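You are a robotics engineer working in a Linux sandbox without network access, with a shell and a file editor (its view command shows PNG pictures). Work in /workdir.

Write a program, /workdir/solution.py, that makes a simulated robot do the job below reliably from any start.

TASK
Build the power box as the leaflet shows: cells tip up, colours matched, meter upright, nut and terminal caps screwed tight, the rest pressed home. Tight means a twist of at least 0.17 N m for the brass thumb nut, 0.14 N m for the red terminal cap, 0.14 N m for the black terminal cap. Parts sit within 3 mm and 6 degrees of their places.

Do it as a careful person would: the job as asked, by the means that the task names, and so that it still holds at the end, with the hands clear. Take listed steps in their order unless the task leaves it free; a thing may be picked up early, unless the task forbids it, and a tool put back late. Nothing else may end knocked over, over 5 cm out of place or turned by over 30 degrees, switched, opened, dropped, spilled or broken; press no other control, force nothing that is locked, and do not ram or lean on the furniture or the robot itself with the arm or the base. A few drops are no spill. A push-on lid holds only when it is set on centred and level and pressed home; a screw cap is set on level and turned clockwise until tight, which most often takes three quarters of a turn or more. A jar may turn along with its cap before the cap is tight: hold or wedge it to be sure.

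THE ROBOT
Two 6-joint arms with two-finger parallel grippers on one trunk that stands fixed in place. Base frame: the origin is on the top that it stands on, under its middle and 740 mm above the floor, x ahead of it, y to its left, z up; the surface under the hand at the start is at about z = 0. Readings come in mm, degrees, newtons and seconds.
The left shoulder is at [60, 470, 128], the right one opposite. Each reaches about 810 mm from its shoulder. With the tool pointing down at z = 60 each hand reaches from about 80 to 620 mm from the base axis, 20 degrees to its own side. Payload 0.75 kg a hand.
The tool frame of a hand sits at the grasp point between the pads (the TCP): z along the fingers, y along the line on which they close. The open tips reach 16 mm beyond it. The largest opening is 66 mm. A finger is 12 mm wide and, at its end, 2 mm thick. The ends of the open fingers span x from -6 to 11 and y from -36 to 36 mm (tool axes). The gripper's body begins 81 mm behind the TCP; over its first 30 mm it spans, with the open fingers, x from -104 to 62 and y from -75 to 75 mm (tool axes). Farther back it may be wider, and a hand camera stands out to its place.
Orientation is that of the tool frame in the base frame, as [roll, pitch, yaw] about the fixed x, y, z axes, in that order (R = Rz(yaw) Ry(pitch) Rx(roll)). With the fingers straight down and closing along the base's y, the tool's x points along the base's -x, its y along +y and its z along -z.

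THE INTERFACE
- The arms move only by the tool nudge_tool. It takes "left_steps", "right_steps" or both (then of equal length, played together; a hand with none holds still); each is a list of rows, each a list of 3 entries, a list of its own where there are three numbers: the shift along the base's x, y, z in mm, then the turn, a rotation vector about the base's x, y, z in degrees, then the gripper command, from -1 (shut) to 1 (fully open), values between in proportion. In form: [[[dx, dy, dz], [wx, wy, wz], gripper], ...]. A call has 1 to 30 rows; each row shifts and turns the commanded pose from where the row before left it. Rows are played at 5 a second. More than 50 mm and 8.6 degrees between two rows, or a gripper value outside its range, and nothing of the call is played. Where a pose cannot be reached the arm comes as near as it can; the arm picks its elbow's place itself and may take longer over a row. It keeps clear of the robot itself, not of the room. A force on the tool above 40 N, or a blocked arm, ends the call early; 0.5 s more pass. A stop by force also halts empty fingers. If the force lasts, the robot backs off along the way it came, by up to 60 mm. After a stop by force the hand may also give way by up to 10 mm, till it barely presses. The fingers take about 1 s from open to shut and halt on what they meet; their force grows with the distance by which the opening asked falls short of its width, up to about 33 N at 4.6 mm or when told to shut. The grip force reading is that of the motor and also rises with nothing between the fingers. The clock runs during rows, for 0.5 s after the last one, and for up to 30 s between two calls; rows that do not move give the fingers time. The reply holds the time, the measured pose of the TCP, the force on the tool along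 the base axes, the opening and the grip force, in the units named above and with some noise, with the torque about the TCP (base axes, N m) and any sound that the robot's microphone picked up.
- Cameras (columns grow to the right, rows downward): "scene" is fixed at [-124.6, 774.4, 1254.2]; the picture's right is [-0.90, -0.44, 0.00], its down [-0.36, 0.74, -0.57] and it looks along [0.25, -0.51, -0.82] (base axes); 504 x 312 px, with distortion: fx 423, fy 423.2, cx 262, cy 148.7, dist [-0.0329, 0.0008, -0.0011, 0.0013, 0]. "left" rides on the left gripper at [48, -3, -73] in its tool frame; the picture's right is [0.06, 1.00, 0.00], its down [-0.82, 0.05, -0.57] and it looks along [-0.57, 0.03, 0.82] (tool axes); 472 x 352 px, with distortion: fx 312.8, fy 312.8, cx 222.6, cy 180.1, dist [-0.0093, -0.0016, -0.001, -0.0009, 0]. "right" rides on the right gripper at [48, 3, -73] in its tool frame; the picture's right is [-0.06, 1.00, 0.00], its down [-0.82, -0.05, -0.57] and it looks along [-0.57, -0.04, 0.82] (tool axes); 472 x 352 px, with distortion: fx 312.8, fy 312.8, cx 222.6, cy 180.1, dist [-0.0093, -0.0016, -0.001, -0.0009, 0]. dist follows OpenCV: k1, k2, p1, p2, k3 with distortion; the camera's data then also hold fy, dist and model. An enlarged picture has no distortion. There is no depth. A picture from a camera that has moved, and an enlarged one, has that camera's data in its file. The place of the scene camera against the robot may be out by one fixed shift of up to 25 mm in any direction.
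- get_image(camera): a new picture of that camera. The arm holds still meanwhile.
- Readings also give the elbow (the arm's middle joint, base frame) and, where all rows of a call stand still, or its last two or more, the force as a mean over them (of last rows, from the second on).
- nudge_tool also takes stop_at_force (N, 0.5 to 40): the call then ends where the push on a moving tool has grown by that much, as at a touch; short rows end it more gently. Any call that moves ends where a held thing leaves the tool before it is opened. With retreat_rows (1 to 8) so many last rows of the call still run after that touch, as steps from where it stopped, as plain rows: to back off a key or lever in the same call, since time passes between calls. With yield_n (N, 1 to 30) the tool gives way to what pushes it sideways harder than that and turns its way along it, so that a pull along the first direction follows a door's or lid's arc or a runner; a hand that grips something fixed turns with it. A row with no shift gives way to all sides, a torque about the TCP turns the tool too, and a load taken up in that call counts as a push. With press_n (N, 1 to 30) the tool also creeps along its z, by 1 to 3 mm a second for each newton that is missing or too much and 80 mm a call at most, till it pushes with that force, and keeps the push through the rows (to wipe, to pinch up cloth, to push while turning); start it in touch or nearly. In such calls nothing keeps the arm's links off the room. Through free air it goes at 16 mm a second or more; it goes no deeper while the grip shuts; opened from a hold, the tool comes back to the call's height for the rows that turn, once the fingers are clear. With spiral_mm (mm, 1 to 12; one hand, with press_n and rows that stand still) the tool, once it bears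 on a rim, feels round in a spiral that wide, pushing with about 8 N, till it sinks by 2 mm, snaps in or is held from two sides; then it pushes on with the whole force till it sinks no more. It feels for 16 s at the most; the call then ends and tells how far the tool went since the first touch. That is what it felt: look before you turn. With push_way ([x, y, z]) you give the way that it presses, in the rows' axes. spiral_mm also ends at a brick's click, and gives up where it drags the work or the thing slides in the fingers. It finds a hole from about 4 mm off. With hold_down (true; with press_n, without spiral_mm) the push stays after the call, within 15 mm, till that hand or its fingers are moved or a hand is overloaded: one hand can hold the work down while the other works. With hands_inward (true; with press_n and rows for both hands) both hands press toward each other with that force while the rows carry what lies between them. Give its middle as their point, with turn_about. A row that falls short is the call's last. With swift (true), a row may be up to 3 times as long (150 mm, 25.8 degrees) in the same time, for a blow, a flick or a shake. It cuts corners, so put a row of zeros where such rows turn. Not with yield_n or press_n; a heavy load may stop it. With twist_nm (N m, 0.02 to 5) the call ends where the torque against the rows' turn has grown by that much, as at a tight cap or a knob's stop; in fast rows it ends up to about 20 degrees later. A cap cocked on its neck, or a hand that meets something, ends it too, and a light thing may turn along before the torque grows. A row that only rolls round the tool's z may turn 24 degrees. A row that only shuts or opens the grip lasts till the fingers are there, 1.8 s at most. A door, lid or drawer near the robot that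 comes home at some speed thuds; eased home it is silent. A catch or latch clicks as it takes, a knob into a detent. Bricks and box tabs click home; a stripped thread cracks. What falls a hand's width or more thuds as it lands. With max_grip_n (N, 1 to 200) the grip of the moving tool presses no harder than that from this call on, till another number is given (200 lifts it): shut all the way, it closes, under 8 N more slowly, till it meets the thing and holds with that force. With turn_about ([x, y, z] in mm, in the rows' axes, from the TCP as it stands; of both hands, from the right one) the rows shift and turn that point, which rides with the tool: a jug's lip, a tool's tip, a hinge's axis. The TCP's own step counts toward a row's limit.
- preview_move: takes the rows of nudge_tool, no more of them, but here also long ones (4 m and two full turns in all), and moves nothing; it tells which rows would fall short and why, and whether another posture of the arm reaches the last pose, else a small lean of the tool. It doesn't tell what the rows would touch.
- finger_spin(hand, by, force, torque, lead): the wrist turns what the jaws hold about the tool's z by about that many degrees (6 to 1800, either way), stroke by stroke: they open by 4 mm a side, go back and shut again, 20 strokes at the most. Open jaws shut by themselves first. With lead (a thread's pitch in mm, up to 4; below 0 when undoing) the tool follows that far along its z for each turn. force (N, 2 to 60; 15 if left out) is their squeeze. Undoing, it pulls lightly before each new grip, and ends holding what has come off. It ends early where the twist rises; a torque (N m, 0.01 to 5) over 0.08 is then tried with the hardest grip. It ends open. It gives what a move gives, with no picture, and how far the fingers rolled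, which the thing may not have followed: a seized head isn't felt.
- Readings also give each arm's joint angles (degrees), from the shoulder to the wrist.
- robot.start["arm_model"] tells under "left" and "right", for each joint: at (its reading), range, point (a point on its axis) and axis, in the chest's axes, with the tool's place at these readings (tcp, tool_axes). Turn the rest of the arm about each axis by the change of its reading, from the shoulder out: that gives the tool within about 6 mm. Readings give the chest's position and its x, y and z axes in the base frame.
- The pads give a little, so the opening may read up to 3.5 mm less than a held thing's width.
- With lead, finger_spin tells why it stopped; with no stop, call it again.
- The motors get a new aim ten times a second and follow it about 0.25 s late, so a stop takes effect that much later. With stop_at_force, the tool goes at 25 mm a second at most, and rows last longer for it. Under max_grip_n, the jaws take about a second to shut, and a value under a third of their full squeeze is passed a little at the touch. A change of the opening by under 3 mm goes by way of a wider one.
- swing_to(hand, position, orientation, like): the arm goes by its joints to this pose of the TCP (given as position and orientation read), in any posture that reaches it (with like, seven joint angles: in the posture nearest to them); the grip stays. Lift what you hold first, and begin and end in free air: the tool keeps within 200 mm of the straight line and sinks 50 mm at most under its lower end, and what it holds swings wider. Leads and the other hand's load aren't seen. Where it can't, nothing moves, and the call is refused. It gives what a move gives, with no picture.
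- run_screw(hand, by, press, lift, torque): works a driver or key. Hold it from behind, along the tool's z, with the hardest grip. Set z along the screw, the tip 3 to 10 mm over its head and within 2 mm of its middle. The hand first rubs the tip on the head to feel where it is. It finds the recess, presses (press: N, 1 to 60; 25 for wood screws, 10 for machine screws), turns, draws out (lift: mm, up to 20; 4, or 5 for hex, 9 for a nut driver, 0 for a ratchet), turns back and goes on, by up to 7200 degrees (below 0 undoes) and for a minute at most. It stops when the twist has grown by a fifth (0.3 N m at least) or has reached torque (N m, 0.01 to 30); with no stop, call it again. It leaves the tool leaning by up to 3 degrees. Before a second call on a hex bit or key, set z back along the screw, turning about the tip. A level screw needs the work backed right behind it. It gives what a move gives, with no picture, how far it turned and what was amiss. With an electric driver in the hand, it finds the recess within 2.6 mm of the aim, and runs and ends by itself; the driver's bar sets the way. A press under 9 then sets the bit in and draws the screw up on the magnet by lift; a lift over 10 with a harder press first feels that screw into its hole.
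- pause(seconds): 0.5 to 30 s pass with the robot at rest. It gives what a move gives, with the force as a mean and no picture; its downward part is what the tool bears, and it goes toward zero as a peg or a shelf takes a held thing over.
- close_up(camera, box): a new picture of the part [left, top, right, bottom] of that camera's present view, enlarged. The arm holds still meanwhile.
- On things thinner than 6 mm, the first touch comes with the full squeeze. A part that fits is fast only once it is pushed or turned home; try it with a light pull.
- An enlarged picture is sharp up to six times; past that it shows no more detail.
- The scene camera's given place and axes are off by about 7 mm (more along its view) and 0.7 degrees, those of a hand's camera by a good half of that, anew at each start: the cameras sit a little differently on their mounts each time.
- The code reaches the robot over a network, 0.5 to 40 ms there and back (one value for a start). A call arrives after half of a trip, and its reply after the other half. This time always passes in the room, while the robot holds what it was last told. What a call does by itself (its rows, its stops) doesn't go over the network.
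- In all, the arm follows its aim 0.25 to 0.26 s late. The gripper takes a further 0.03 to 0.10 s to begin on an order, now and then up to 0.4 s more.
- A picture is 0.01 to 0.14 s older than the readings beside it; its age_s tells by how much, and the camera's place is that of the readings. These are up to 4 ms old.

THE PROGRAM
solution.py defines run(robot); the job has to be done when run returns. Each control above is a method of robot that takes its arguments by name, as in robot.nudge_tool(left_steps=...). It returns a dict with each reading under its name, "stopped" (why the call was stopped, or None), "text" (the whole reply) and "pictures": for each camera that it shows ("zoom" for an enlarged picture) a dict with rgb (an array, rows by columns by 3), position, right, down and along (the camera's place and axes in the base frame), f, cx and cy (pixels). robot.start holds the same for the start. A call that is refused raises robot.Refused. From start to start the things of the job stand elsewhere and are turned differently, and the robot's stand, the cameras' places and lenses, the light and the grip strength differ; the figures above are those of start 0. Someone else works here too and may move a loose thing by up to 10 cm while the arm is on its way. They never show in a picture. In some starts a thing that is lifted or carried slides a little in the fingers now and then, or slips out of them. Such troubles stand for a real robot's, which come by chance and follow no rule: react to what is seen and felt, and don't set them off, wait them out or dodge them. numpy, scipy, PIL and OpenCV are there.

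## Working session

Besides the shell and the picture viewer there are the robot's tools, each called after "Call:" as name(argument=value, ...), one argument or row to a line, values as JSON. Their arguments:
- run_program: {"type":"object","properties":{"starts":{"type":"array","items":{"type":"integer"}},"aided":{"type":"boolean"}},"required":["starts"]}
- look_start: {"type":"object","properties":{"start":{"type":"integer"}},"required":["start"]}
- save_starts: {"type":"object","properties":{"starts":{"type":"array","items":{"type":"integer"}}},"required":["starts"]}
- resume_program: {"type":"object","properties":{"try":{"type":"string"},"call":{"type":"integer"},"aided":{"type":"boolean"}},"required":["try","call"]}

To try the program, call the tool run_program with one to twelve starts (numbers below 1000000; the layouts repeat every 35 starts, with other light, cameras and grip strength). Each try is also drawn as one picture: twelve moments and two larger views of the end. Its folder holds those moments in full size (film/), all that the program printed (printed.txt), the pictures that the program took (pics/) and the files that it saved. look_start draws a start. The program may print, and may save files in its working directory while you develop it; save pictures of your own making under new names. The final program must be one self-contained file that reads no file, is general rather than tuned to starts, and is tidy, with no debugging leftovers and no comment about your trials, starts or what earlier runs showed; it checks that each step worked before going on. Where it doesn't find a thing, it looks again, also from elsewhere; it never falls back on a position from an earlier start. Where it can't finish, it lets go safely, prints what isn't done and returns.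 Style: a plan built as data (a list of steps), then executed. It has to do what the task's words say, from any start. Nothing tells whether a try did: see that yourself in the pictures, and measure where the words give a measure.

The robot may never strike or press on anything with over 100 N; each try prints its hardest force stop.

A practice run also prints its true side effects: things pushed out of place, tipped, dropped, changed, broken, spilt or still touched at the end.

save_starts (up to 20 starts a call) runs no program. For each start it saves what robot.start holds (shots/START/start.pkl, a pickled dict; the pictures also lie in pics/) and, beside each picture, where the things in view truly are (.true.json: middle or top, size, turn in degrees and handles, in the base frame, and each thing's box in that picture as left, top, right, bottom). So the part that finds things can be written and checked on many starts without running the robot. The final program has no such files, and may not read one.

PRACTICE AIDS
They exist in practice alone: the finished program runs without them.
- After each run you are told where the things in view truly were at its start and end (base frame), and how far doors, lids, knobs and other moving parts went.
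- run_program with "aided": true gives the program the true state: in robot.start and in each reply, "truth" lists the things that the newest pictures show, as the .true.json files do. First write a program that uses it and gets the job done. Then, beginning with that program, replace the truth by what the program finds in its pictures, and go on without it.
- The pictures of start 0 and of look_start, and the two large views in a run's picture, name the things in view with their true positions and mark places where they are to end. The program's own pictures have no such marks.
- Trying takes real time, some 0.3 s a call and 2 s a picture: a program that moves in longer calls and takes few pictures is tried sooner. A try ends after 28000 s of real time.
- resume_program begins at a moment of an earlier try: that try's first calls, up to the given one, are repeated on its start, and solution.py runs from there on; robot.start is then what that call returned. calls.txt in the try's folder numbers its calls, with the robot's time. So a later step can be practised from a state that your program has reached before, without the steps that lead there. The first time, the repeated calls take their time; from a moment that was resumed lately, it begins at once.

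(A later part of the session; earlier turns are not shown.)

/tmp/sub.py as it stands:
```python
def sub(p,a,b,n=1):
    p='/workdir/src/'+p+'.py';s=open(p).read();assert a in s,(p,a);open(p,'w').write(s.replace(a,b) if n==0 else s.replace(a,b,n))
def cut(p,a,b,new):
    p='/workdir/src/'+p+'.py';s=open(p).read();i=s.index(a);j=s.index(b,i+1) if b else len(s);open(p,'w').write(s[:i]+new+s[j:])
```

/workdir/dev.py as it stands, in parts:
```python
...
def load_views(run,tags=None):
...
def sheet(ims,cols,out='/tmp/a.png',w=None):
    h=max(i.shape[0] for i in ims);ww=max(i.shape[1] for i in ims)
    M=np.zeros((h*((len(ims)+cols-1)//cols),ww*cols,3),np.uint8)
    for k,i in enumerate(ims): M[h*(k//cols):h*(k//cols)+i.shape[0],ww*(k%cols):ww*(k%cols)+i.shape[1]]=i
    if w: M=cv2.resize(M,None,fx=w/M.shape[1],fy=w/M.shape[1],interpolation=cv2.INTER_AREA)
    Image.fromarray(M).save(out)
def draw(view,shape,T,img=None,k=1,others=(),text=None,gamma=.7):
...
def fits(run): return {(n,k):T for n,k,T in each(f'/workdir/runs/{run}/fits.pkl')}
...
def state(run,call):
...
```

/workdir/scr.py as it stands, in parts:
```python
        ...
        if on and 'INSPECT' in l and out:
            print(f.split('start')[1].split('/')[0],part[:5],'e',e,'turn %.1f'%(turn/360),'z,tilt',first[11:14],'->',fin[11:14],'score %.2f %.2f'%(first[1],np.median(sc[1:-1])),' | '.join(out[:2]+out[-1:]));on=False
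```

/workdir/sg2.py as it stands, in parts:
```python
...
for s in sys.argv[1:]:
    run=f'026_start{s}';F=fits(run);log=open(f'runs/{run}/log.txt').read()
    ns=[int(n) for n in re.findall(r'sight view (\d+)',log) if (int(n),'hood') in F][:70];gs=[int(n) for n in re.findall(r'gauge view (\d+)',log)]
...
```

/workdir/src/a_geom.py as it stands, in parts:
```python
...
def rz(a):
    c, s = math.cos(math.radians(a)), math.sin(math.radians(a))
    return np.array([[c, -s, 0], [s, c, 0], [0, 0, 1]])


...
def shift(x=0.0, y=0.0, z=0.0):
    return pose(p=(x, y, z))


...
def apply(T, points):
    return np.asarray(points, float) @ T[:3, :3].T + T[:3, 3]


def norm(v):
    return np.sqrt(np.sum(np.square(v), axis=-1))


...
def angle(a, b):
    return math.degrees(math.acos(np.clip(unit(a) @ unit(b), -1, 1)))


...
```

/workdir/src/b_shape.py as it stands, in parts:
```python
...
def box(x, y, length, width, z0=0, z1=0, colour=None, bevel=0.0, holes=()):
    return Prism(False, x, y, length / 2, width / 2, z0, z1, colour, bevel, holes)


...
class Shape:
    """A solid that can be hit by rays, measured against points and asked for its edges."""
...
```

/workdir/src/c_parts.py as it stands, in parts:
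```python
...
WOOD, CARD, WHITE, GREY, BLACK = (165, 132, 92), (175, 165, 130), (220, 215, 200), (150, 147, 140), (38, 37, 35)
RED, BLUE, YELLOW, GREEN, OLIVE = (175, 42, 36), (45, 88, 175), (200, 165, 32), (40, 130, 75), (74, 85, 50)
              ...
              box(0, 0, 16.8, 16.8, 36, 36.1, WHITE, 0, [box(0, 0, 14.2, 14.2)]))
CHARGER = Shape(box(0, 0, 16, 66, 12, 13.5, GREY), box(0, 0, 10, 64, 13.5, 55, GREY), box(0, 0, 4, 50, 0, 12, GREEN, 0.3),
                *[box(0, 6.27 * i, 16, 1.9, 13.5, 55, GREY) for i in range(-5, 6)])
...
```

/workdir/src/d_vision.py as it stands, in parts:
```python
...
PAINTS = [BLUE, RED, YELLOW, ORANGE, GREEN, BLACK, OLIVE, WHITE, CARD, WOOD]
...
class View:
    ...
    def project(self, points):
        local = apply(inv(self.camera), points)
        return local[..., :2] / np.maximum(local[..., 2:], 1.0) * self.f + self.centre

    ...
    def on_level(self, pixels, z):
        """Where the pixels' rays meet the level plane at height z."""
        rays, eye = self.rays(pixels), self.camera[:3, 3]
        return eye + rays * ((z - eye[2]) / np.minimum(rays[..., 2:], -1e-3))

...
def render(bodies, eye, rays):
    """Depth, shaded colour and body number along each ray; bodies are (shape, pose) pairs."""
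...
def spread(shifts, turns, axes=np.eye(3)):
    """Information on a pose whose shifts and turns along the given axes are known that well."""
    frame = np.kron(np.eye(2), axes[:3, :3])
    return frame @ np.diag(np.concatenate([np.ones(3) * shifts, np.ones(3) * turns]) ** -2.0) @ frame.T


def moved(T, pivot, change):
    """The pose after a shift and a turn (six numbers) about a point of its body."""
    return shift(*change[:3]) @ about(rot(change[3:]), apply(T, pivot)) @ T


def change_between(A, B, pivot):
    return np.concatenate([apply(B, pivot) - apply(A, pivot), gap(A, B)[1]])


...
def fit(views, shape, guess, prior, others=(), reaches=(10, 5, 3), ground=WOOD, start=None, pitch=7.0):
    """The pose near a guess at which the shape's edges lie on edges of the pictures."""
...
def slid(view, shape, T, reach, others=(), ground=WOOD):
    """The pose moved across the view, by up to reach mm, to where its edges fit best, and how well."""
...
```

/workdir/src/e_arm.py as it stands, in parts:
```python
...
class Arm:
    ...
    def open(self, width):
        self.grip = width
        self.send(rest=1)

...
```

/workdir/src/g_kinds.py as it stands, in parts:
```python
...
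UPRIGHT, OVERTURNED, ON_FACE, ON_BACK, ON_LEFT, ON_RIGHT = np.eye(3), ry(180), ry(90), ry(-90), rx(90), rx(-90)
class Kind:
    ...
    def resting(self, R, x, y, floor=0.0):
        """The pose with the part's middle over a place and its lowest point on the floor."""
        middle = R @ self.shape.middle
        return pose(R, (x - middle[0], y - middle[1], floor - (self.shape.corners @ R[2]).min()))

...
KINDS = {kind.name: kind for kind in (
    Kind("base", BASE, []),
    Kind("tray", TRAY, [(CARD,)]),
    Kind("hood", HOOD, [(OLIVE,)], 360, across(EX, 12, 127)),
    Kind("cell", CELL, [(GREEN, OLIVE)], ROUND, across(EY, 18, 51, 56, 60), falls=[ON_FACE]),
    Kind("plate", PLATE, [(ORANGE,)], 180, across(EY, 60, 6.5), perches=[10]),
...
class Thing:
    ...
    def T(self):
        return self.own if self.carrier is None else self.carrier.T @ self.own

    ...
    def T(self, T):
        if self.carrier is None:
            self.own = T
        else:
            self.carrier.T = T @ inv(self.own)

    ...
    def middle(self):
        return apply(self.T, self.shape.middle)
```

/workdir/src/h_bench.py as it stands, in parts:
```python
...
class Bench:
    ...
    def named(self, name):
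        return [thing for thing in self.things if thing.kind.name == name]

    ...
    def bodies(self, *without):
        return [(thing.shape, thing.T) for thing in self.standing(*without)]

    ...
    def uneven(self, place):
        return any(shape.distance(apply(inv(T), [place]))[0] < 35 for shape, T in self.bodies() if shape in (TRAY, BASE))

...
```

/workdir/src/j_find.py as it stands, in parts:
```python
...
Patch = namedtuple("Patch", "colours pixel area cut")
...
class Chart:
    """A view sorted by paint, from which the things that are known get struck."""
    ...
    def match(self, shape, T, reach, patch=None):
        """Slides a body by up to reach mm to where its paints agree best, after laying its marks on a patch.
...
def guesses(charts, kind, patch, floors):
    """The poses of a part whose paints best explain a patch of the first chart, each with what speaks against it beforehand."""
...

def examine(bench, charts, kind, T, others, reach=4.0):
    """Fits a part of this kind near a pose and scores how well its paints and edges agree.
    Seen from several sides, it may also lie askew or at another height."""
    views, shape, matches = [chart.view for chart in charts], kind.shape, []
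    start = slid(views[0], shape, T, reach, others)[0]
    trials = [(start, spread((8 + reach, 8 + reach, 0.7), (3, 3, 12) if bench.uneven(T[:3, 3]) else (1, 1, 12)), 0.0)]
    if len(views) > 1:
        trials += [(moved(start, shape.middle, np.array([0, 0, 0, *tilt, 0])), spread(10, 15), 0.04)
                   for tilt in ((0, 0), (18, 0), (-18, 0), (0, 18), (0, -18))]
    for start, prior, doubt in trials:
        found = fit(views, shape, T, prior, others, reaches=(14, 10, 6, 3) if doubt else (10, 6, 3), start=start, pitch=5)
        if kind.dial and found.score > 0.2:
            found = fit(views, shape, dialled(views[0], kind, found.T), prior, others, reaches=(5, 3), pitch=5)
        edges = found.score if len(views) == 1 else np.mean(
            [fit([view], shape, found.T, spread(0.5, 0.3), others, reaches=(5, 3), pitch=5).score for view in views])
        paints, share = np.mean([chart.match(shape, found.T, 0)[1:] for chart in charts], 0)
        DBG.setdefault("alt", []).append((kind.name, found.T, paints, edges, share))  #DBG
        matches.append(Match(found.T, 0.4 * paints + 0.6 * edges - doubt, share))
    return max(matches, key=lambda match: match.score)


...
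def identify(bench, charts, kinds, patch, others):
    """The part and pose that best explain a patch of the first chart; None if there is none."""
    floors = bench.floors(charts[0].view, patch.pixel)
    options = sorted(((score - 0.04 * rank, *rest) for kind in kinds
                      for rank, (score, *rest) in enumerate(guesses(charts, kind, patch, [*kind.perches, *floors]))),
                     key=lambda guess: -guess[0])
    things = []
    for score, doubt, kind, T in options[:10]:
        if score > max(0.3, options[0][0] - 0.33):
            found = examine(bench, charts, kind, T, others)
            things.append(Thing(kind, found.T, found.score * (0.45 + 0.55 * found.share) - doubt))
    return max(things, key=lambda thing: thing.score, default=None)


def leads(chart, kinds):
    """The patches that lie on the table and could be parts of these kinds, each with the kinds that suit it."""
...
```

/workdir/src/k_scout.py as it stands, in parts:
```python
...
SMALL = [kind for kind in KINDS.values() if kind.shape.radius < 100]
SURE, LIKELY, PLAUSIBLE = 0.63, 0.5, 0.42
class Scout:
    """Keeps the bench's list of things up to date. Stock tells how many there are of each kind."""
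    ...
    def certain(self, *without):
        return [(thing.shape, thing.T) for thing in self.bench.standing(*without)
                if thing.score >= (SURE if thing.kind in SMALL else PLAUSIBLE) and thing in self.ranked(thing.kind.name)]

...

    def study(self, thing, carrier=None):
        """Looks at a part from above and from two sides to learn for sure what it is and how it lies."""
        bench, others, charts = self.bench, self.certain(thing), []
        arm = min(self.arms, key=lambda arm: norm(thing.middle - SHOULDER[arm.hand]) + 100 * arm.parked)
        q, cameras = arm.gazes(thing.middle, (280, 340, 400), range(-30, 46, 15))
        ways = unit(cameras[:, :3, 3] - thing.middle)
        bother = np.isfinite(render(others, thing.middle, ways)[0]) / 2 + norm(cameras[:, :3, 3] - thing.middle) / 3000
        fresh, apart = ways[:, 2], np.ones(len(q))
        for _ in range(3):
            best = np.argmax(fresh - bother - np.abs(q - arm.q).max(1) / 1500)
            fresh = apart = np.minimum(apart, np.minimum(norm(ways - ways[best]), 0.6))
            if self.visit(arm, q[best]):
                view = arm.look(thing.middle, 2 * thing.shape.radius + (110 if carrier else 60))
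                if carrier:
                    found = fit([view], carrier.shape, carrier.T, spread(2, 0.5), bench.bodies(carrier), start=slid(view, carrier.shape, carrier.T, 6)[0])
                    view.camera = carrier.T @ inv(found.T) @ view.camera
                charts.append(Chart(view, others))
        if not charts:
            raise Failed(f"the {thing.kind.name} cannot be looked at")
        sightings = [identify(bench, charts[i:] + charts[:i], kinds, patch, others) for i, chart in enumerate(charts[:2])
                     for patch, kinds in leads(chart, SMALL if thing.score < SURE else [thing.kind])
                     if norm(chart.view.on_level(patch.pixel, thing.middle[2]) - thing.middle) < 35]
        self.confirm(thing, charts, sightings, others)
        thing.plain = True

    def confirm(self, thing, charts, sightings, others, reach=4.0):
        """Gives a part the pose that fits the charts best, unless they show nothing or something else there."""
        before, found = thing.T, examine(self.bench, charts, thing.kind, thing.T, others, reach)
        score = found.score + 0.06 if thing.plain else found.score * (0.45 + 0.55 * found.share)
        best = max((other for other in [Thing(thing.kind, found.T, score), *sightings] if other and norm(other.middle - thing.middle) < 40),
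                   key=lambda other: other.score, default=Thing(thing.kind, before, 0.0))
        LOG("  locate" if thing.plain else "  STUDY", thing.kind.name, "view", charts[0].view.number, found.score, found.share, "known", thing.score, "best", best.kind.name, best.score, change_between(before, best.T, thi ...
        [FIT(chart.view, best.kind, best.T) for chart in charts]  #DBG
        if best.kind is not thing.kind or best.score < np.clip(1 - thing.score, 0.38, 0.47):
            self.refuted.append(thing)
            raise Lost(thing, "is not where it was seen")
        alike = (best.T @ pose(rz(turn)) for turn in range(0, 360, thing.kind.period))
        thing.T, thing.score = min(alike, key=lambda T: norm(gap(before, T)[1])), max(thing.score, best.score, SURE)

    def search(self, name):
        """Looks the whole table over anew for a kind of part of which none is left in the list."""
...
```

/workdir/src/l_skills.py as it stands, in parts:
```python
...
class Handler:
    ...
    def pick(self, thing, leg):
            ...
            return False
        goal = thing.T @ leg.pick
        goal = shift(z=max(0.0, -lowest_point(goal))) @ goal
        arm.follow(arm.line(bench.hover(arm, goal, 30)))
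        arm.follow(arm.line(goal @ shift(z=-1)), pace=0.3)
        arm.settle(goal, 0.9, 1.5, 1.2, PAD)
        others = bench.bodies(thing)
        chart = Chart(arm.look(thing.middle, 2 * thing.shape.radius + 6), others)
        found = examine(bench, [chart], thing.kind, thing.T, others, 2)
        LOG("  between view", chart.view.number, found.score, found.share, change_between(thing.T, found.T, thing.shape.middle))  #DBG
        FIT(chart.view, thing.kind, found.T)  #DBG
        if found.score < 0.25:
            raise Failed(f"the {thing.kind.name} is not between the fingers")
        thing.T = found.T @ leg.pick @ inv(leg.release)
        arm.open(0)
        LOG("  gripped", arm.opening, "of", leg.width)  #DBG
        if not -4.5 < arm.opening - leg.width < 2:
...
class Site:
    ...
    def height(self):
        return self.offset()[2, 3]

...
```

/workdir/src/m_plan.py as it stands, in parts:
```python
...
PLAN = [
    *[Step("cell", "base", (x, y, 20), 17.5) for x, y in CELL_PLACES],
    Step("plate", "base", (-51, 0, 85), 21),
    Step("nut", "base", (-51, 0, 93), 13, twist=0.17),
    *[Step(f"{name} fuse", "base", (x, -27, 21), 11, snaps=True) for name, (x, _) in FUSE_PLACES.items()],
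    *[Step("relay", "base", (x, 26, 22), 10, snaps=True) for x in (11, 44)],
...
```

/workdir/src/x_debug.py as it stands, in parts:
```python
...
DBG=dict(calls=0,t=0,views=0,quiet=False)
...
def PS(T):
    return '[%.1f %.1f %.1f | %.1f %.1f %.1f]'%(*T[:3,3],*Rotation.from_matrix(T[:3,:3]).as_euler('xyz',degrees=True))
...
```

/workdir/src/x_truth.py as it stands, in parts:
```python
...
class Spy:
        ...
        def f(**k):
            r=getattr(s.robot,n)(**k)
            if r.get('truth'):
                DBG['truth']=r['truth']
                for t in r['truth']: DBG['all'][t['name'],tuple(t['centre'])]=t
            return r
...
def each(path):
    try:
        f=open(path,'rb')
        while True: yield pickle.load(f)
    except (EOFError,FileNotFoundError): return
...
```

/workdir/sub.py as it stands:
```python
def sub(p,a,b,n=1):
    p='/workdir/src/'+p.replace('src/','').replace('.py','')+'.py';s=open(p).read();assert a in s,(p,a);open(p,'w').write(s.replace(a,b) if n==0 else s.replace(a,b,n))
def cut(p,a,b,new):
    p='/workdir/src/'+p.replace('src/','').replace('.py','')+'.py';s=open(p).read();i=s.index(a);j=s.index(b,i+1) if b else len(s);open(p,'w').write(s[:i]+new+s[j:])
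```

View /tmp/a.png

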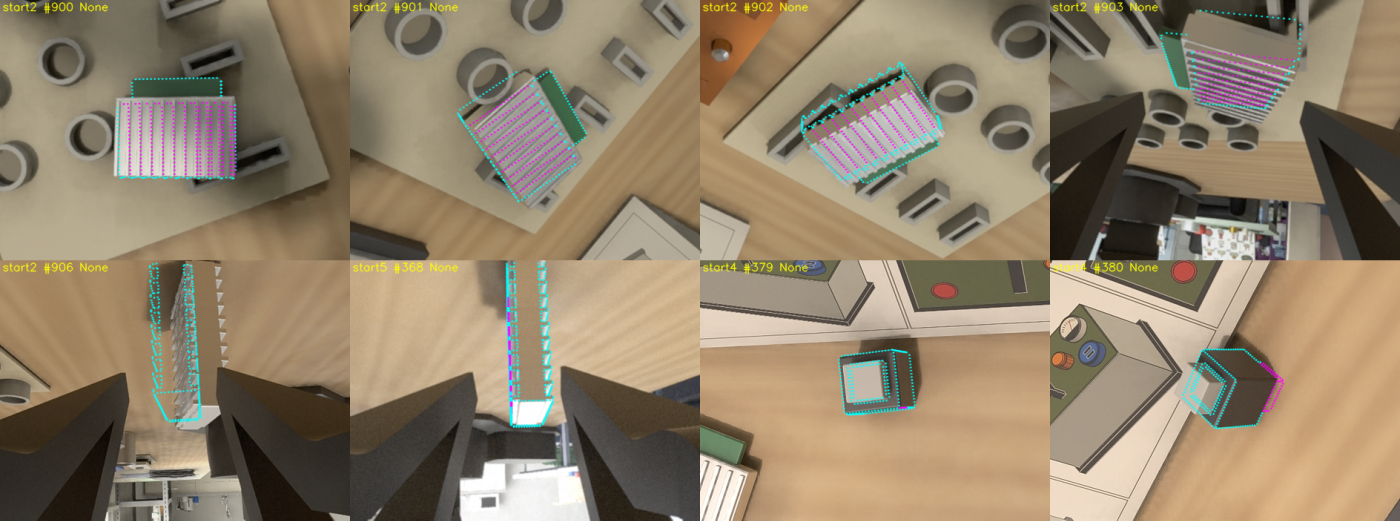

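```bash
cd /workdir && cat > /tmp/e2.py <<'EOF'
exec(open('/workdir/sub.py').read())
cut('c_parts','CHARGER = Shape(','KNOB = ','''CHARGER = Shape(box(0, 0, 10.6, 66.2, 11.5, 55, GREY, 0.6), box(0, 0, 3.8, 50, 0, 11.5, GREEN, 0.3),
                *[box(0, 6.27 * i, 16, 1.8, 13, 55, GREY) for i in range(-5, 6)])
''')
cut('j_find','def examine(','''    for start, prior, doubt in trials:''','''def examine(charts, kind, T, others, reach=4.0, tilt=1.0):
    """Fits a part of this kind near a pose and scores how well its paints and edges agree.
    Seen from several sides, it may also lie askew or at another height."""
    views, shape, matches = [chart.view for chart in charts], kind.shape, []
    trials = [(slid(views[0], shape, T, far, others)[0], spread((8 + reach, 8 + reach, 0.7), (tilt, tilt, 12)), 0.0)
              for far in np.arange(reach, 0, -5)]
    if len(views) > 1:
        ray = views[0].camera[:3, 3] - apply(T, shape.middle)
        start = max((shift(*ray * rise / ray[2]) @ trials[0][0] for rise in range(-12, 25, 4)), key=lambda raised: sum(
            chart.match(shape, raised, 2).score + slid(chart.view, shape, raised, 3, others)[1] for chart in charts[1:]))
        trials += [(moved(start, shape.middle, np.array([0, 0, 0, *lean, 0])), spread(15, 15), 0.04)
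                   for lean in ((0, 0), (18, 0), (-18, 0), (0, 18), (0, -18))]
''')
sub('j_find','examine(bench, charts, kind, T, others)','examine(charts, kind, T, others, tilt=3 if bench.uneven(T[:3, 3]) else 1)')
sub('l_skills','examine(bench, [chart]','examine([chart]')
sub('k_scout','examine(self.bench, charts','examine(charts')
cut('k_scout','    def study(self','        arm = min(self.arms','''    def circle(self, thing, others, carrier):
        """Charts of a part from above and from two sides. A carrier under it sets their cameras right."""
        bench, charts = self.bench, []
''')
cut('k_scout','''        sightings = [identify(bench, charts[i:]''','''        self.confirm(thing, charts''','''        return charts

    def study(self, thing, carrier=None):
        """Learns for sure what a part is and how it lies."""
        others = self.certain(thing)
        charts = self.circle(thing, others, carrier)
        hints = [(0, Patch(PAINTS, charts[0].view.project(thing.middle), 0, False), [thing.kind])]
        hints += [(i, patch, kinds) for i, chart in enumerate(charts[:2])
                  for patch, kinds in leads(chart, SMALL if thing.score < SURE else [thing.kind])
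                  if norm(chart.view.on_level(patch.pixel, thing.middle[2]) - thing.middle) < 35]
        sightings = [identify(self.bench, charts[i:] + charts[:i], kinds, patch, others) for i, patch, kinds in hints]
''')
EOF
./py /tmp/e2.py; cat > stu.py <<'EOF'
exec(open('/workdir/dev.py').read())
# stu.py RUN starts... : replays first studies (and locates with L=1)
ims=[];want=os.environ.get('K','')
def gains(run):
    return {a['hand']:a['gains'] for a in next(each(f'runs/{run}/states.pkl'))['arms']}
for s in sys.argv[2:]:
    run=f'{sys.argv[1]}_start{s}';log=open(f'runs/{run}/log.txt').read();F=fits(run);G=gains(run);jobs=[]
    for block in log.split('=====')[1:]:
        m=re.search(r'(\d+) +[\d.]+ +(STUDY|locate) ([a-z ]+) view (\d+) ([\d.]+) .*best ([a-z ]+) ([\d.]+)',block)
        if m and m[2]=='STUDY' and want in m[3] and 'survey' not in block[:m.start()]: jobs.append((int(m[1]),m[3],int(m[4]),m[6],float(m[7])))
    for call,name,n,bname,old in jobs:
        B=state(run,call-4);V=load_views(run,lambda d,k:n<=k<n+3 and (k,bname) in F)
        for v in V: v.arm.gains=G[v.hand]
        S=Scout.__new__(Scout);S.bench=B;S.stock=Counter([st.part for st in PLAN]+['base','tray']);S.refuted=[]
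        To=F[n,bname];mid=apply(To,KINDS[bname].shape.middle);t=min(B.named(name),key=lambda t:norm(t.middle-mid))
        S.circle=lambda th,others,c:[Chart(v,others) for v in V];t0=time.time()
        try: S.study(t);r='ok'
        except Lost: r='LOST'
        b=DBG['best'];d=norm(b.middle-mid);a=angle(b.T[:3,2],To[:3,2])
        print(s,n,name,r,'old',bname,old,'new',b.kind.name,'%.2f d %.1f a %.0f'%(b.score,d,a),'%.0fs'%(time.time()-t0),flush=True)
        if d>2.5 or a>6 or b.score<.55: ims+=[cv2.resize(draw(v,b.shape,b.T,text=f'{s}:{v.number}'),(280,210),interpolation=cv2.INTER_AREA) for v in (V*3)[:3]]
sheet(ims[:36],6)
EOF
sed -i 's|^        \[FIT(chart.view, best.kind, best.T) for chart in charts\]  #DBG|        DBG["best"] = [FIT(chart.view, best.kind, best.T) for chart in charts] and best  #DBG|' src/k_scout.py; time ./py stu.py 026 0 1 2 3 4 5 6 7 8 9 10 11
```

```text
< truncated: earlier output is in /tmp/bash_jobs.1000/3ca285e45fad/stdout >
 old charger 0.55 new charger 0.58 d 0.2 a 0 22s
1 370 red cap ok old red cap 0.63 new red cap 0.82 d 0.6 a 0 9s
1 399 black cap ok old black cap 0.58 new black cap 0.67 d 0.6 a 1 14s
2 93 cell ok old cell 0.8 new cell 0.80 d 0.0 a 0 3s
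2 129 cell ok old cell 0.73 new cell 0.73 d 0.0 a 0 3s
2 143 cell ok old cell 0.82 new cell 0.82 d 0.0 a 0 2s
2 824 red fuse ok old red fuse 0.76 new red fuse 0.73 d 0.1 a 3 8s
2 841 blue fuse ok old blue fuse 0.8 new blue fuse 0.80 d 0.0 a 0 5s
2 858 yellow fuse ok old yellow fuse 0.72 new yellow fuse 0.72 d 0.0 a 0 4s
2 872 relay ok old relay 0.71 new relay 0.71 d 0.0 a 0 16s
2 886 relay ok old relay 0.82 new relay 0.82 d 0.0 a 0 12s
2 900 charger ok old charger 0.51 new charger 0.49 d 4.5 a 11 21s
2 1086 knob ok old knob 0.75 new knob 0.84 d 0.9 a 0 8s
2 1103 outlet ok old outlet 0.87 new outlet 0.87 d 0.0 a 0 7s
2 1118 meter ok old meter 0.76 new meter 0.76 d 0.0 a 0 10s
2 1139 red cap ok old red cap 0.63 new red cap 0.75 d 1.7 a 1 9s
3 151 cell ok old cell 0.58 new cell 0.58 d 0.0 a 0 3s
3 246 cell ok old cell 0.58 new cell 0.59 d 0.1 a 0 2s
3 260 cell ok old cell 0.79 new cell 0.79 d 0.0 a 0 5s
4 134 cell ok old cell 0.67 new cell 0.67 d 0.0 a 0 4s
4 150 cell ok old cell 0.7 new cell 0.70 d 0.0 a 0 21s
4 164 cell ok old cell 0.69 new cell 0.71 d 0.4 a 1 13s
4 217 cell ok old cell 0.78 new cell 0.81 d 1.9 a 5 3s
4 266 red fuse ok old red fuse 0.65 new red fuse 0.71 d 0.6 a 1 4s
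4 1259 charger ok old charger 0.47 new charger 0.54 d 0.3 a 0 17s
4 1286 knob ok old knob 0.76 new knob 0.82 d 0.9 a 1 6s
4 1301 outlet ok old outlet 0.83 new outlet 0.83 d 0.0 a 0 7s
4 1315 meter ok old meter 0.77 new meter 0.77 d 0.0 a 0 12s
4 1329 red cap ok old red cap 0.66 new red cap 0.80 d 0.5 a 1 7s
4 2014 black cap ok old black cap 0.49 new black cap 0.60 d 1.3 a 2 16s
5 137 cell ok old cell 0.77 new cell 0.77 d 0.0 a 0 3s
5 151 cell ok old cell 0.77 new cell 0.77 d 0.0 a 0 2s
5 226 cell ok old cell 0.79 new cell 0.79 d 0.1 a 0 2s
5 240 cell ok old cell 0.81 new cell 0.81 d 0.0 a 0 4s
5 362 charger ok old charger 0.59 new charger 0.60 d 0.2 a 0 18s
5 457 red cap ok old red cap 0.63 new red cap 0.82 d 1.1 a 1 10s
6 157 cell ok old cell 0.62 new cell 0.62 d 0.0 a 0 3s
6 214 cell ok old cell 0.72 new cell 0.72 d 0.0 a 0 3s
6 241 cell ok old cell 0.78 new cell 0.78 d 0.0 a 0 2s
6 255 cell ok old cell 0.72 new cell 0.72 d 0.0 a 0 2s
6 353 charger ok old charger 0.6 new charger 0.61 d 0.3 a 0 16s
6 437 red cap ok old red cap 0.65 new red cap 0.80 d 0.9 a 0 8s
6 460 black cap ok old black cap 0.59 new black cap 0.69 d 1.5 a 1 13s
7 273 cell ok old cell 0.66 new cell 0.66 d 0.0 a 0 4s
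7 309 cell ok old cell 0.8 new cell 0.80 d 0.0 a 0 3s
7 326 cell ok old cell 0.78 new cell 0.78 d 0.0 a 0 3s
7 498 red cap ok old red cap 0.67 new red cap 0.84 d 0.3 a 0 7s
7 522 black cap ok old black cap 0.55 new black cap 0.69 d 0.7 a 2 13s
8 174 cell ok old cell 0.76 new cell 0.76 d 0.0 a 0 2s
8 192 cell ok old cell 0.78 new cell 0.78 d 0.1 a 0 4s
8 248 blue fuse ok old blue fuse 0.85 new blue fuse 0.85 d 0.0 a 0 4s
8 319 knob ok old knob 0.67 new knob 0.75 d 0.7 a 0 8s
8 358 red cap ok old red cap 0.66 new red cap 0.84 d 1.2 a 1 6s
8 755 black cap ok old black cap 0.55 new black cap 0.66 d 1.6 a 4 18s
9 238 cell ok old cell 0.61 new cell 0.61 d 0.0 a 0 3s
9 252 cell ok old cell 0.8 new cell 0.80 d 0.0 a 0 2s
9 318 blue fuse ok old blue fuse 0.79 new blue fuse 0.79 d 0.0 a 0 3s
9 354 relay ok old relay 0.85 new relay 0.85 d 0.1 a 0 11s
9 368 charger ok old charger 0.51 new charger 0.57 d 0.3 a 1 18s
9 954 black cap ok old black cap 0.45 new black cap 0.56 d 0.7 a 1 18s
10 133 cell ok old cell 0.76 new cell 0.76 d 0.0 a 0 3s
10 147 cell ok old cell 0.71 new cell 0.72 d 0.2 a 0 2s
10 224 nut ok old nut 0.68 new nut 0.69 d 0.0 a 0 9s
10 301 charger ok old charger 0.62 new charger 0.61 d 0.3 a 0 11s
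10 361 red cap ok old red cap 0.65 new red cap 0.81 d 1.0 a 1 6s
10 397 black cap ok old black cap 0.59 new black cap 0.69 d 0.8 a 0 12s
Still running in the background as job /tmp/bash_jobs.1000/3ca285e45fad (pid 510).
```

```bash
sleep 100; cd /workdir; tail -n 9 /tmp/bash_jobs.1000/3ca285e45fad/stdout; cat /tmp/bash_jobs.1000/3ca285e45fad/stderr
```

```text
10 361 red cap ok old red cap 0.65 new red cap 0.81 d 1.0 a 1 6s
10 397 black cap ok old black cap 0.59 new black cap 0.69 d 0.8 a 0 12s
11 179 cell ok old cell 0.77 new cell 0.77 d 0.0 a 0 2s
11 260 cell ok old cell 0.7 new cell 0.71 d 0.3 a 1 2s
11 307 cell ok old cell 0.78 new cell 0.78 d 0.3 a 1 2s
11 412 charger ok old charger 0.61 new charger 0.61 d 0.1 a 0 17s
11 439 knob ok old knob 0.71 new knob 0.78 d 0.9 a 0 6s
11 573 red cap ok old red cap 0.59 new red cap 0.74 d 1.1 a 1 9s
11 1409 black cap ok old black cap 0.56 new black cap 0.65 d 1.6 a 1 13s

real	10m30.757s
user	10m26.218s
sys	0m3.271s
```

View /tmp/a.png

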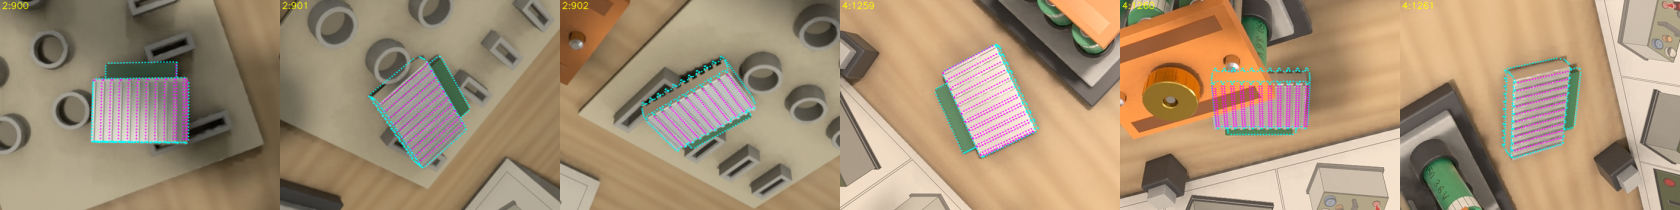

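```bash
cd /workdir && cat > /tmp/c5.py <<'EOF'
exec(open('/workdir/dev.py').read())
run='026_start2';F=fits(run);V=load_views(run,lambda d,k:900<=k<905);G={a['hand']:a['gains'] for a in next(each(f'runs/{run}/states.pkl'))['arms']}
for v in V: v.arm.gains=G[v.hand]
B=state(run,1870);t=B.named('charger')[0];others=B.bodies(t);C=[Chart(v,others) for v in V[:3]];T=F[900,'charger'];sh=CHARGER
rng=np.random.default_rng(0);R=[]
for i in range(150):
    S=moved(T,sh.middle,rng.normal(0,1,6)*[2,2,5,12,12,2]+[0,0,8,0,0,0]);f=fit(V[:3],sh,S,spread(15,15),others,reaches=(14,10,6,3),pitch=5)
    R.append((f.score,np.mean([c.match(sh,f.T,0).score for c in C]),f.T))
R.sort(key=lambda r:-r[0])
for r in R[:8]+R[20::20]: print('%.2f %.2f'%r[:2],change_between(T,r[2],sh.middle))
print('known',change_between(T,t.T,sh.middle),t.middle)
sheet([draw(v,sh,R[0][2]) for v in V]+[np.array(PAINTS+[(255,0,255)],np.uint8)[C[1].paints]],3,w=1300)
EOF
./py /tmp/c5.py
```

```text
0.33 0.89 [ -2.55   1.02   5.98 -13.39   2.    -3.11]
0.32 0.89 [ -4.01   1.5    6.2  -14.06   3.12  -2.92]
0.32 0.89 [ -3.25   1.26   5.94 -13.34   2.96  -3.03]
0.32 0.90 [  0.04   0.01   7.24 -13.04   8.47  -1.27]
0.32 0.90 [ -1.9    0.85   5.45 -12.99   0.85  -2.84]
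0.32 0.90 [ -0.07   0.03   7.3  -13.06   8.43  -1.25]
0.32 0.90 [ -0.1    0.04   7.34 -13.12   8.5   -1.26]
0.32 0.90 [ -0.12   0.04   7.34 -13.09   8.49  -1.25]
0.32 0.90 [  0.01   0.01   7.42 -13.33   8.57  -1.26]
0.30 0.90 [ -1.56   0.78   5.21 -12.37   1.09  -2.7 ]
0.29 0.90 [ -0.02  -0.16   8.25 -12.19  11.19  -0.61]
0.28 0.90 [ -0.04  -0.16   7.87 -10.72  10.89  -0.46]
0.25 0.89 [-0.43 -0.04  2.59 -5.39  1.34 -0.35]
0.22 0.87 [-4.44  1.34  1.32 -4.02 -7.19 -1.54]
0.19 0.87 [  2.33  -1.44  14.02 -21.4   -4.06  -5.89]
known [ 0.16 -0.79 -0.82 -0.06  3.2   0.71] [392.35 204.16  13.09]
```

View /tmp/a.png

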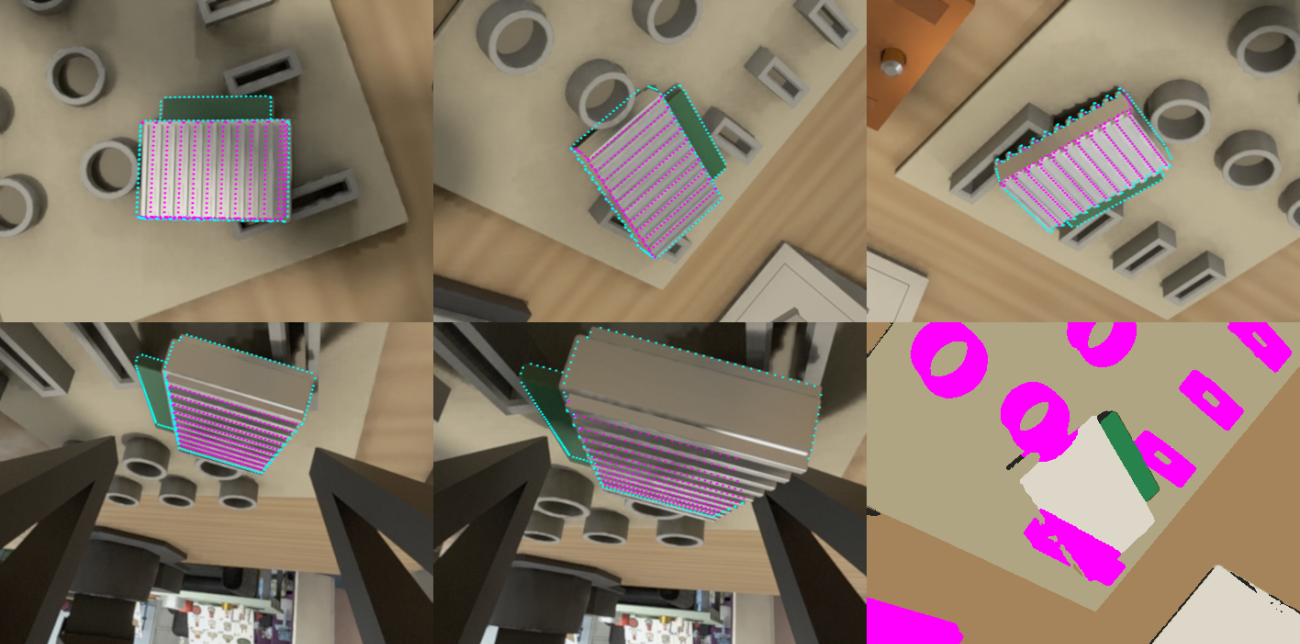

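```bash
cd /workdir && cat > /tmp/e2.py <<'EOF'
exec(open('/workdir/sub.py').read())
sub('j_find','reach=4.0, tilt=1.0):','reach=4.0, uneven=False):')
sub('j_find','''    trials = [(slid(views[0], shape, T, far, others)[0], spread((8 + reach, 8 + reach, 0.7), (tilt, tilt, 12)), 0.0)''','''    tilt = 3 if uneven or np.abs(T[2, :3]).max() < 0.996 else 1
    trials = [(slid(views[0], shape, T, far, others)[0], spread((8 + reach, 8 + reach, 0.7 * tilt), (tilt, tilt, 12)), 0.0)''')
sub('j_find','tilt=3 if bench.uneven(T[:3, 3]) else 1)','uneven=bench.uneven(T[:3, 3]))')
sub('k_scout','''        bother = np.isfinite(render(others, thing.middle, ways)[0]) / 2 + norm(''','''        blocked = [np.isfinite(render(others, (corner + thing.middle) / 2, ways)[0]) for corner in apply(thing.T, thing.shape.corners)]
        bother = 0.7 * np.mean(blocked, 0) + norm(''')
EOF
./py /tmp/e2.py; cat > /tmp/c6.py <<'EOF'
exec(open('/workdir/dev.py').read())
ims=[]
def prep(run,n,cnt,name):
    F=fits(run);V=load_views(run,lambda d,k:n<=k<n+cnt);G={a['hand']:a['gains'] for a in next(each(f'runs/{run}/states.pkl'))['arms']}
    for v in V: v.arm.gains=G[v.hand]
    B=state(run,V[0].call);To=F[n,name];t=min(B.named(name),key=lambda t:norm(t.T[:3,3]-To[:3,3]))
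    m=re.search(rf'view {n} ([\d.]+) .*\[(.*)\] \[',open(f'runs/{run}/log.txt').read());t.T=moved(To,t.shape.middle,-np.array(m[2].split(),float))
    S=Scout.__new__(Scout);S.bench=B;S.stock=Counter([st.part for st in PLAN]+['base','tray']);S.refuted=[];S.circle=lambda th,others,c:[Chart(v,others) for v in V]
    return S,t,V,m[1]
for s in range(12):
    run=f'026_start{s}'
    for n in map(int,re.findall(r'locate charger view (\d+)',open(f'runs/{run}/log.txt').read())):
        S,t,V,old=prep(run,n,1,'charger');t.plain=True;o=S.bench.bodies(t);T=t.T
        try: S.confirm(t,[Chart(V[0],o)],[],o,12)
        except Lost: pass
        b=DBG['best'];print(s,n,old,'%.2f'%(b.score-.06),change_between(T,b.T,t.shape.middle))
        if b.score<.53: ims.append(draw(V[0],t.shape,b.T,text=f'{s}:{n}'))
S,t,V,old=prep('026_start4',379,3,'relay');t.plain=False;t.score=.5
try: S.study(t)
except Lost: pass
b=DBG['best'];print(old,b.score,PS(b.T));ims+=[draw(v,t.shape,b.T) for v in V]
sheet(ims,4,w=1400)
EOF
./py /tmp/c6.py
```

```text
0 367 0.71 0.72 [ 0.39 -0.15 -0.16  0.09 -1.29 -0.52]
0 370 0.59 0.55 [-0.92 -0.38 -0.53 -0.26 -0.08 -0.51]
0 384 0.58 0.56 [ 0.14 -0.01  0.32  0.61  0.62 -0.31]
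0 387 0.51 0.54 [-0.54 -0.95 -1.11  0.02 -0.2   0.65]
1 309 0.55 0.56 [ 1.55  0.24  0.1  -0.2   0.35 -0.1 ]
1 312 0.54 0.57 [-0.73  1.1  -0.28 -0.21 -0.01 -0.67]
2 903 0.5 0.48 [-5.98  5.48 -2.58 -5.99  1.06 -0.05]
2 906 0.28 0.44 [-2.86  2.98  0.07  0.19 -0.03  4.05]
2 1032 0.43 0.45 [ 0.29  1.8   0.56  0.92 -0.34  0.76]
2 1065 0.38 0.40 [-1.35  1.5   0.7   1.37  0.49 -0.74]
4 1262 0.71 0.68 [-1.45 -1.31 -1.57 -0.96  0.57 -0.2 ]
4 1265 0.52 0.54 [ 1.38  1.92 -1.57  0.02  0.18  0.96]
5 365 0.59 0.60 [ 0.98  0.83 -0.57 -0.41 -0.42  0.19]
5 368 0.31 0.33 [ 0.93 -1.03 -2.42  0.78  0.37 -6.06]
5 394 0.46 0.50 [ 0.42  0.3  -3.02  0.23 -0.44 -0.26]
6 356 0.6 0.58 [ 0.24  1.22  2.48  1.65 -0.11  0.02]
6 359 0.5 0.54 [-1.57  0.21 -0.37  0.04  0.29 -0.08]
7 442 0.62 0.65 [-0.31  0.96 -1.22  0.14  0.55  0.17]
7 445 0.45 0.47 [ 2.69 -1.56 -1.35  0.47 -0.39 -0.72]
8 295 0.57 0.59 [-2.34 -1.39  0.56 -1.05  0.44  1.23]
8 298 0.5 0.50 [ 5.72 -8.75 -1.01  0.17 -0.32 -0.45]
9 371 0.56 0.59 [-0.13  0.11 -0.61  0.49  0.24 -0.14]
9 374 0.56 0.57 [-0.9   0.69 -1.34 -0.19  0.47 -0.38]
9 377 0.54 0.57 [-1.23  0.71 -0.35 -0.05 -0.58  0.21]
10 304 0.68 0.66 [-0.16  0.64  0.93 -0.46  0.26  0.28]
10 307 0.45 0.46 [-1.85  0.4  -1.06 -0.2   0.02 -0.45]
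11 415 0.63 0.64 [ 0.47 -1.33 -0.49 -1.68 -0.3   0.1 ]
11 418 0.51 0.53 [ 2.29  2.16 -1.53 -0.06  0.18  0.86]
0.44 0.07566468347920757 [496.4 -67.3 -0.7 | -1.4 -0.2 5.6]
```

View /tmp/a.png

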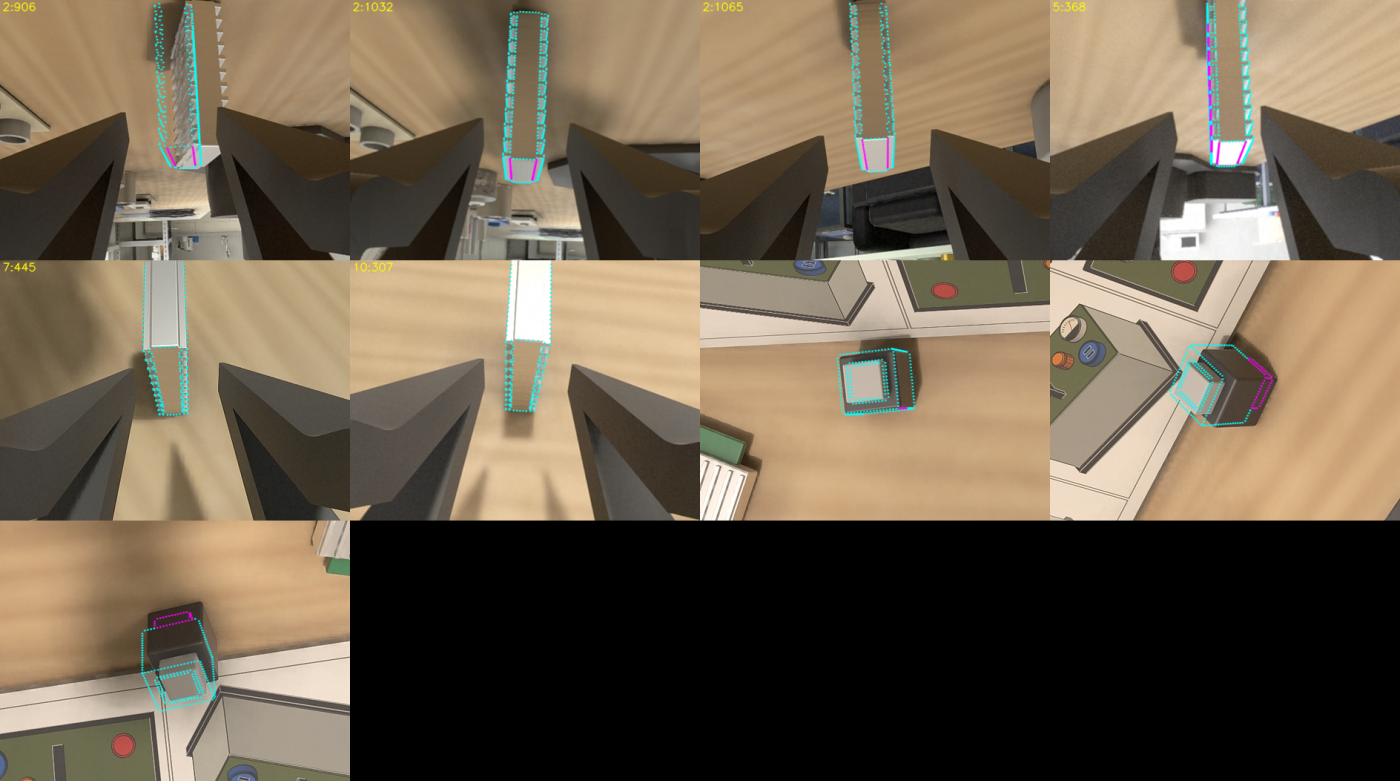

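```bash
cd /workdir && sed -i 's/^for s in range(12):/for s in range(0):/; s/t.plain=False;t.score=.5/t.plain=False;t.score=.5;print([(x.kind.name,x.middle) for x in S.bench.things if norm(x.middle-t.middle)<40]);S.bench.things=[x for x in S.bench.things if x is t or norm(x.middle-t.middle)>40]/' /tmp/c6.py && ./py /tmp/c6.py
```

```text
[('base', array([485.84, -93.24,  31.87])), ('cell', array([457.55, -69.75,  30.37])), ('relay', array([493.44, -66.51,  17.99]))]
0.44 0.22902362668208634 [496.9 -68.6 -0.6 | -3.1 -0.9 6.7]
```

```bash
cd /workdir && sed -i 's/t=min(B.named(name),key/t=min([x for x in B.named(name) if not x.carrier or name=="charger"],key/' /tmp/c6.py && ./py /tmp/c6.py
```

```text
[('relay', array([493.44, -66.51,  17.99]))]
0.44 0.44990291893207024 [496.7 -65.1 -9.7 | -1.3 -0.3 6.5]
```

```bash
cd /workdir && cat >> /tmp/c6.py <<'EOF'
for a in sorted(DBG['alt'],key=lambda a:-a[3])[:5]+[a for a in sorted(DBG['alt'],key=lambda a:-a[3]) if a[1][2,2]<-.9][:3]: print(a[0],PS(a[1]),np.round(a[2:],2))
o=S.certain(t);C=[Chart(v,o) for v in V];k=t.kind
for g in guesses(C,k,Patch(PAINTS,V[0].project(t.middle),0,False),[0]): print('%.2f'%g[0],PS(g[3]))
T=k.resting(rz(6)@OVERTURNED,*t.middle[:2]);f=examine(C,k,T,o);print(f.score,f.share,PS(f.T),[c.match(k.shape,f.T,0).score for c in C])
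sheet([draw(v,t.shape,f.T) for v in V]+[np.array(PAINTS+[(255,0,255)],np.uint8)[c.paints] for c in C],3,w=1100)
EOF
./py /tmp/c6.py
```

```text
[('relay', array([493.44, -66.51,  17.99]))]
0.44 0.44990291893207024 [496.7 -65.1 -9.7 | -1.3 -0.3 6.5]
relay [496.7 -65.1 -9.7 | -1.3 -0.3 6.5] [0.68 0.36 1.  ]
relay [496.7 -65.1 -9.7 | -1.3 -0.4 6.5] [0.68 0.36 1.  ]
relay [496.7 -65.2 -9.7 | -0.4 1.4 96.4] [0.68 0.36 1.  ]
relay [496.7 -65.1 -9.7 | -1.3 -0.4 6.4] [0.68 0.36 1.  ]
relay [496.5 -65.0 -9.4 | -0.9 -0.3 6.5] [0.67 0.36 1.  ]
0.66 [495.9 -68.1 0.0 | 0.0 0.0 0.0]
0.62 [496.6 -66.8 0.0 | 0.0 0.0 75.0]
0.60 [491.9 -44.8 12.5 | 75.0 90.0 0.0]
0.60 [496.5 -88.7 12.5 | -90.0 90.0 0.0]
0.57 [487.9 -48.6 12.5 | 60.0 90.0 0.0]
0.57 [473.3 -65.1 12.5 | -0.0 90.0 0.0]
0.5962718350139617 1.0 [496.2 -64.6 36.5 | -179.9 0.6 -173.6] [np.float64(0.5466233297219214), np.float64(0.6930131004366813), np.float64(0.6418340434165146)]
```

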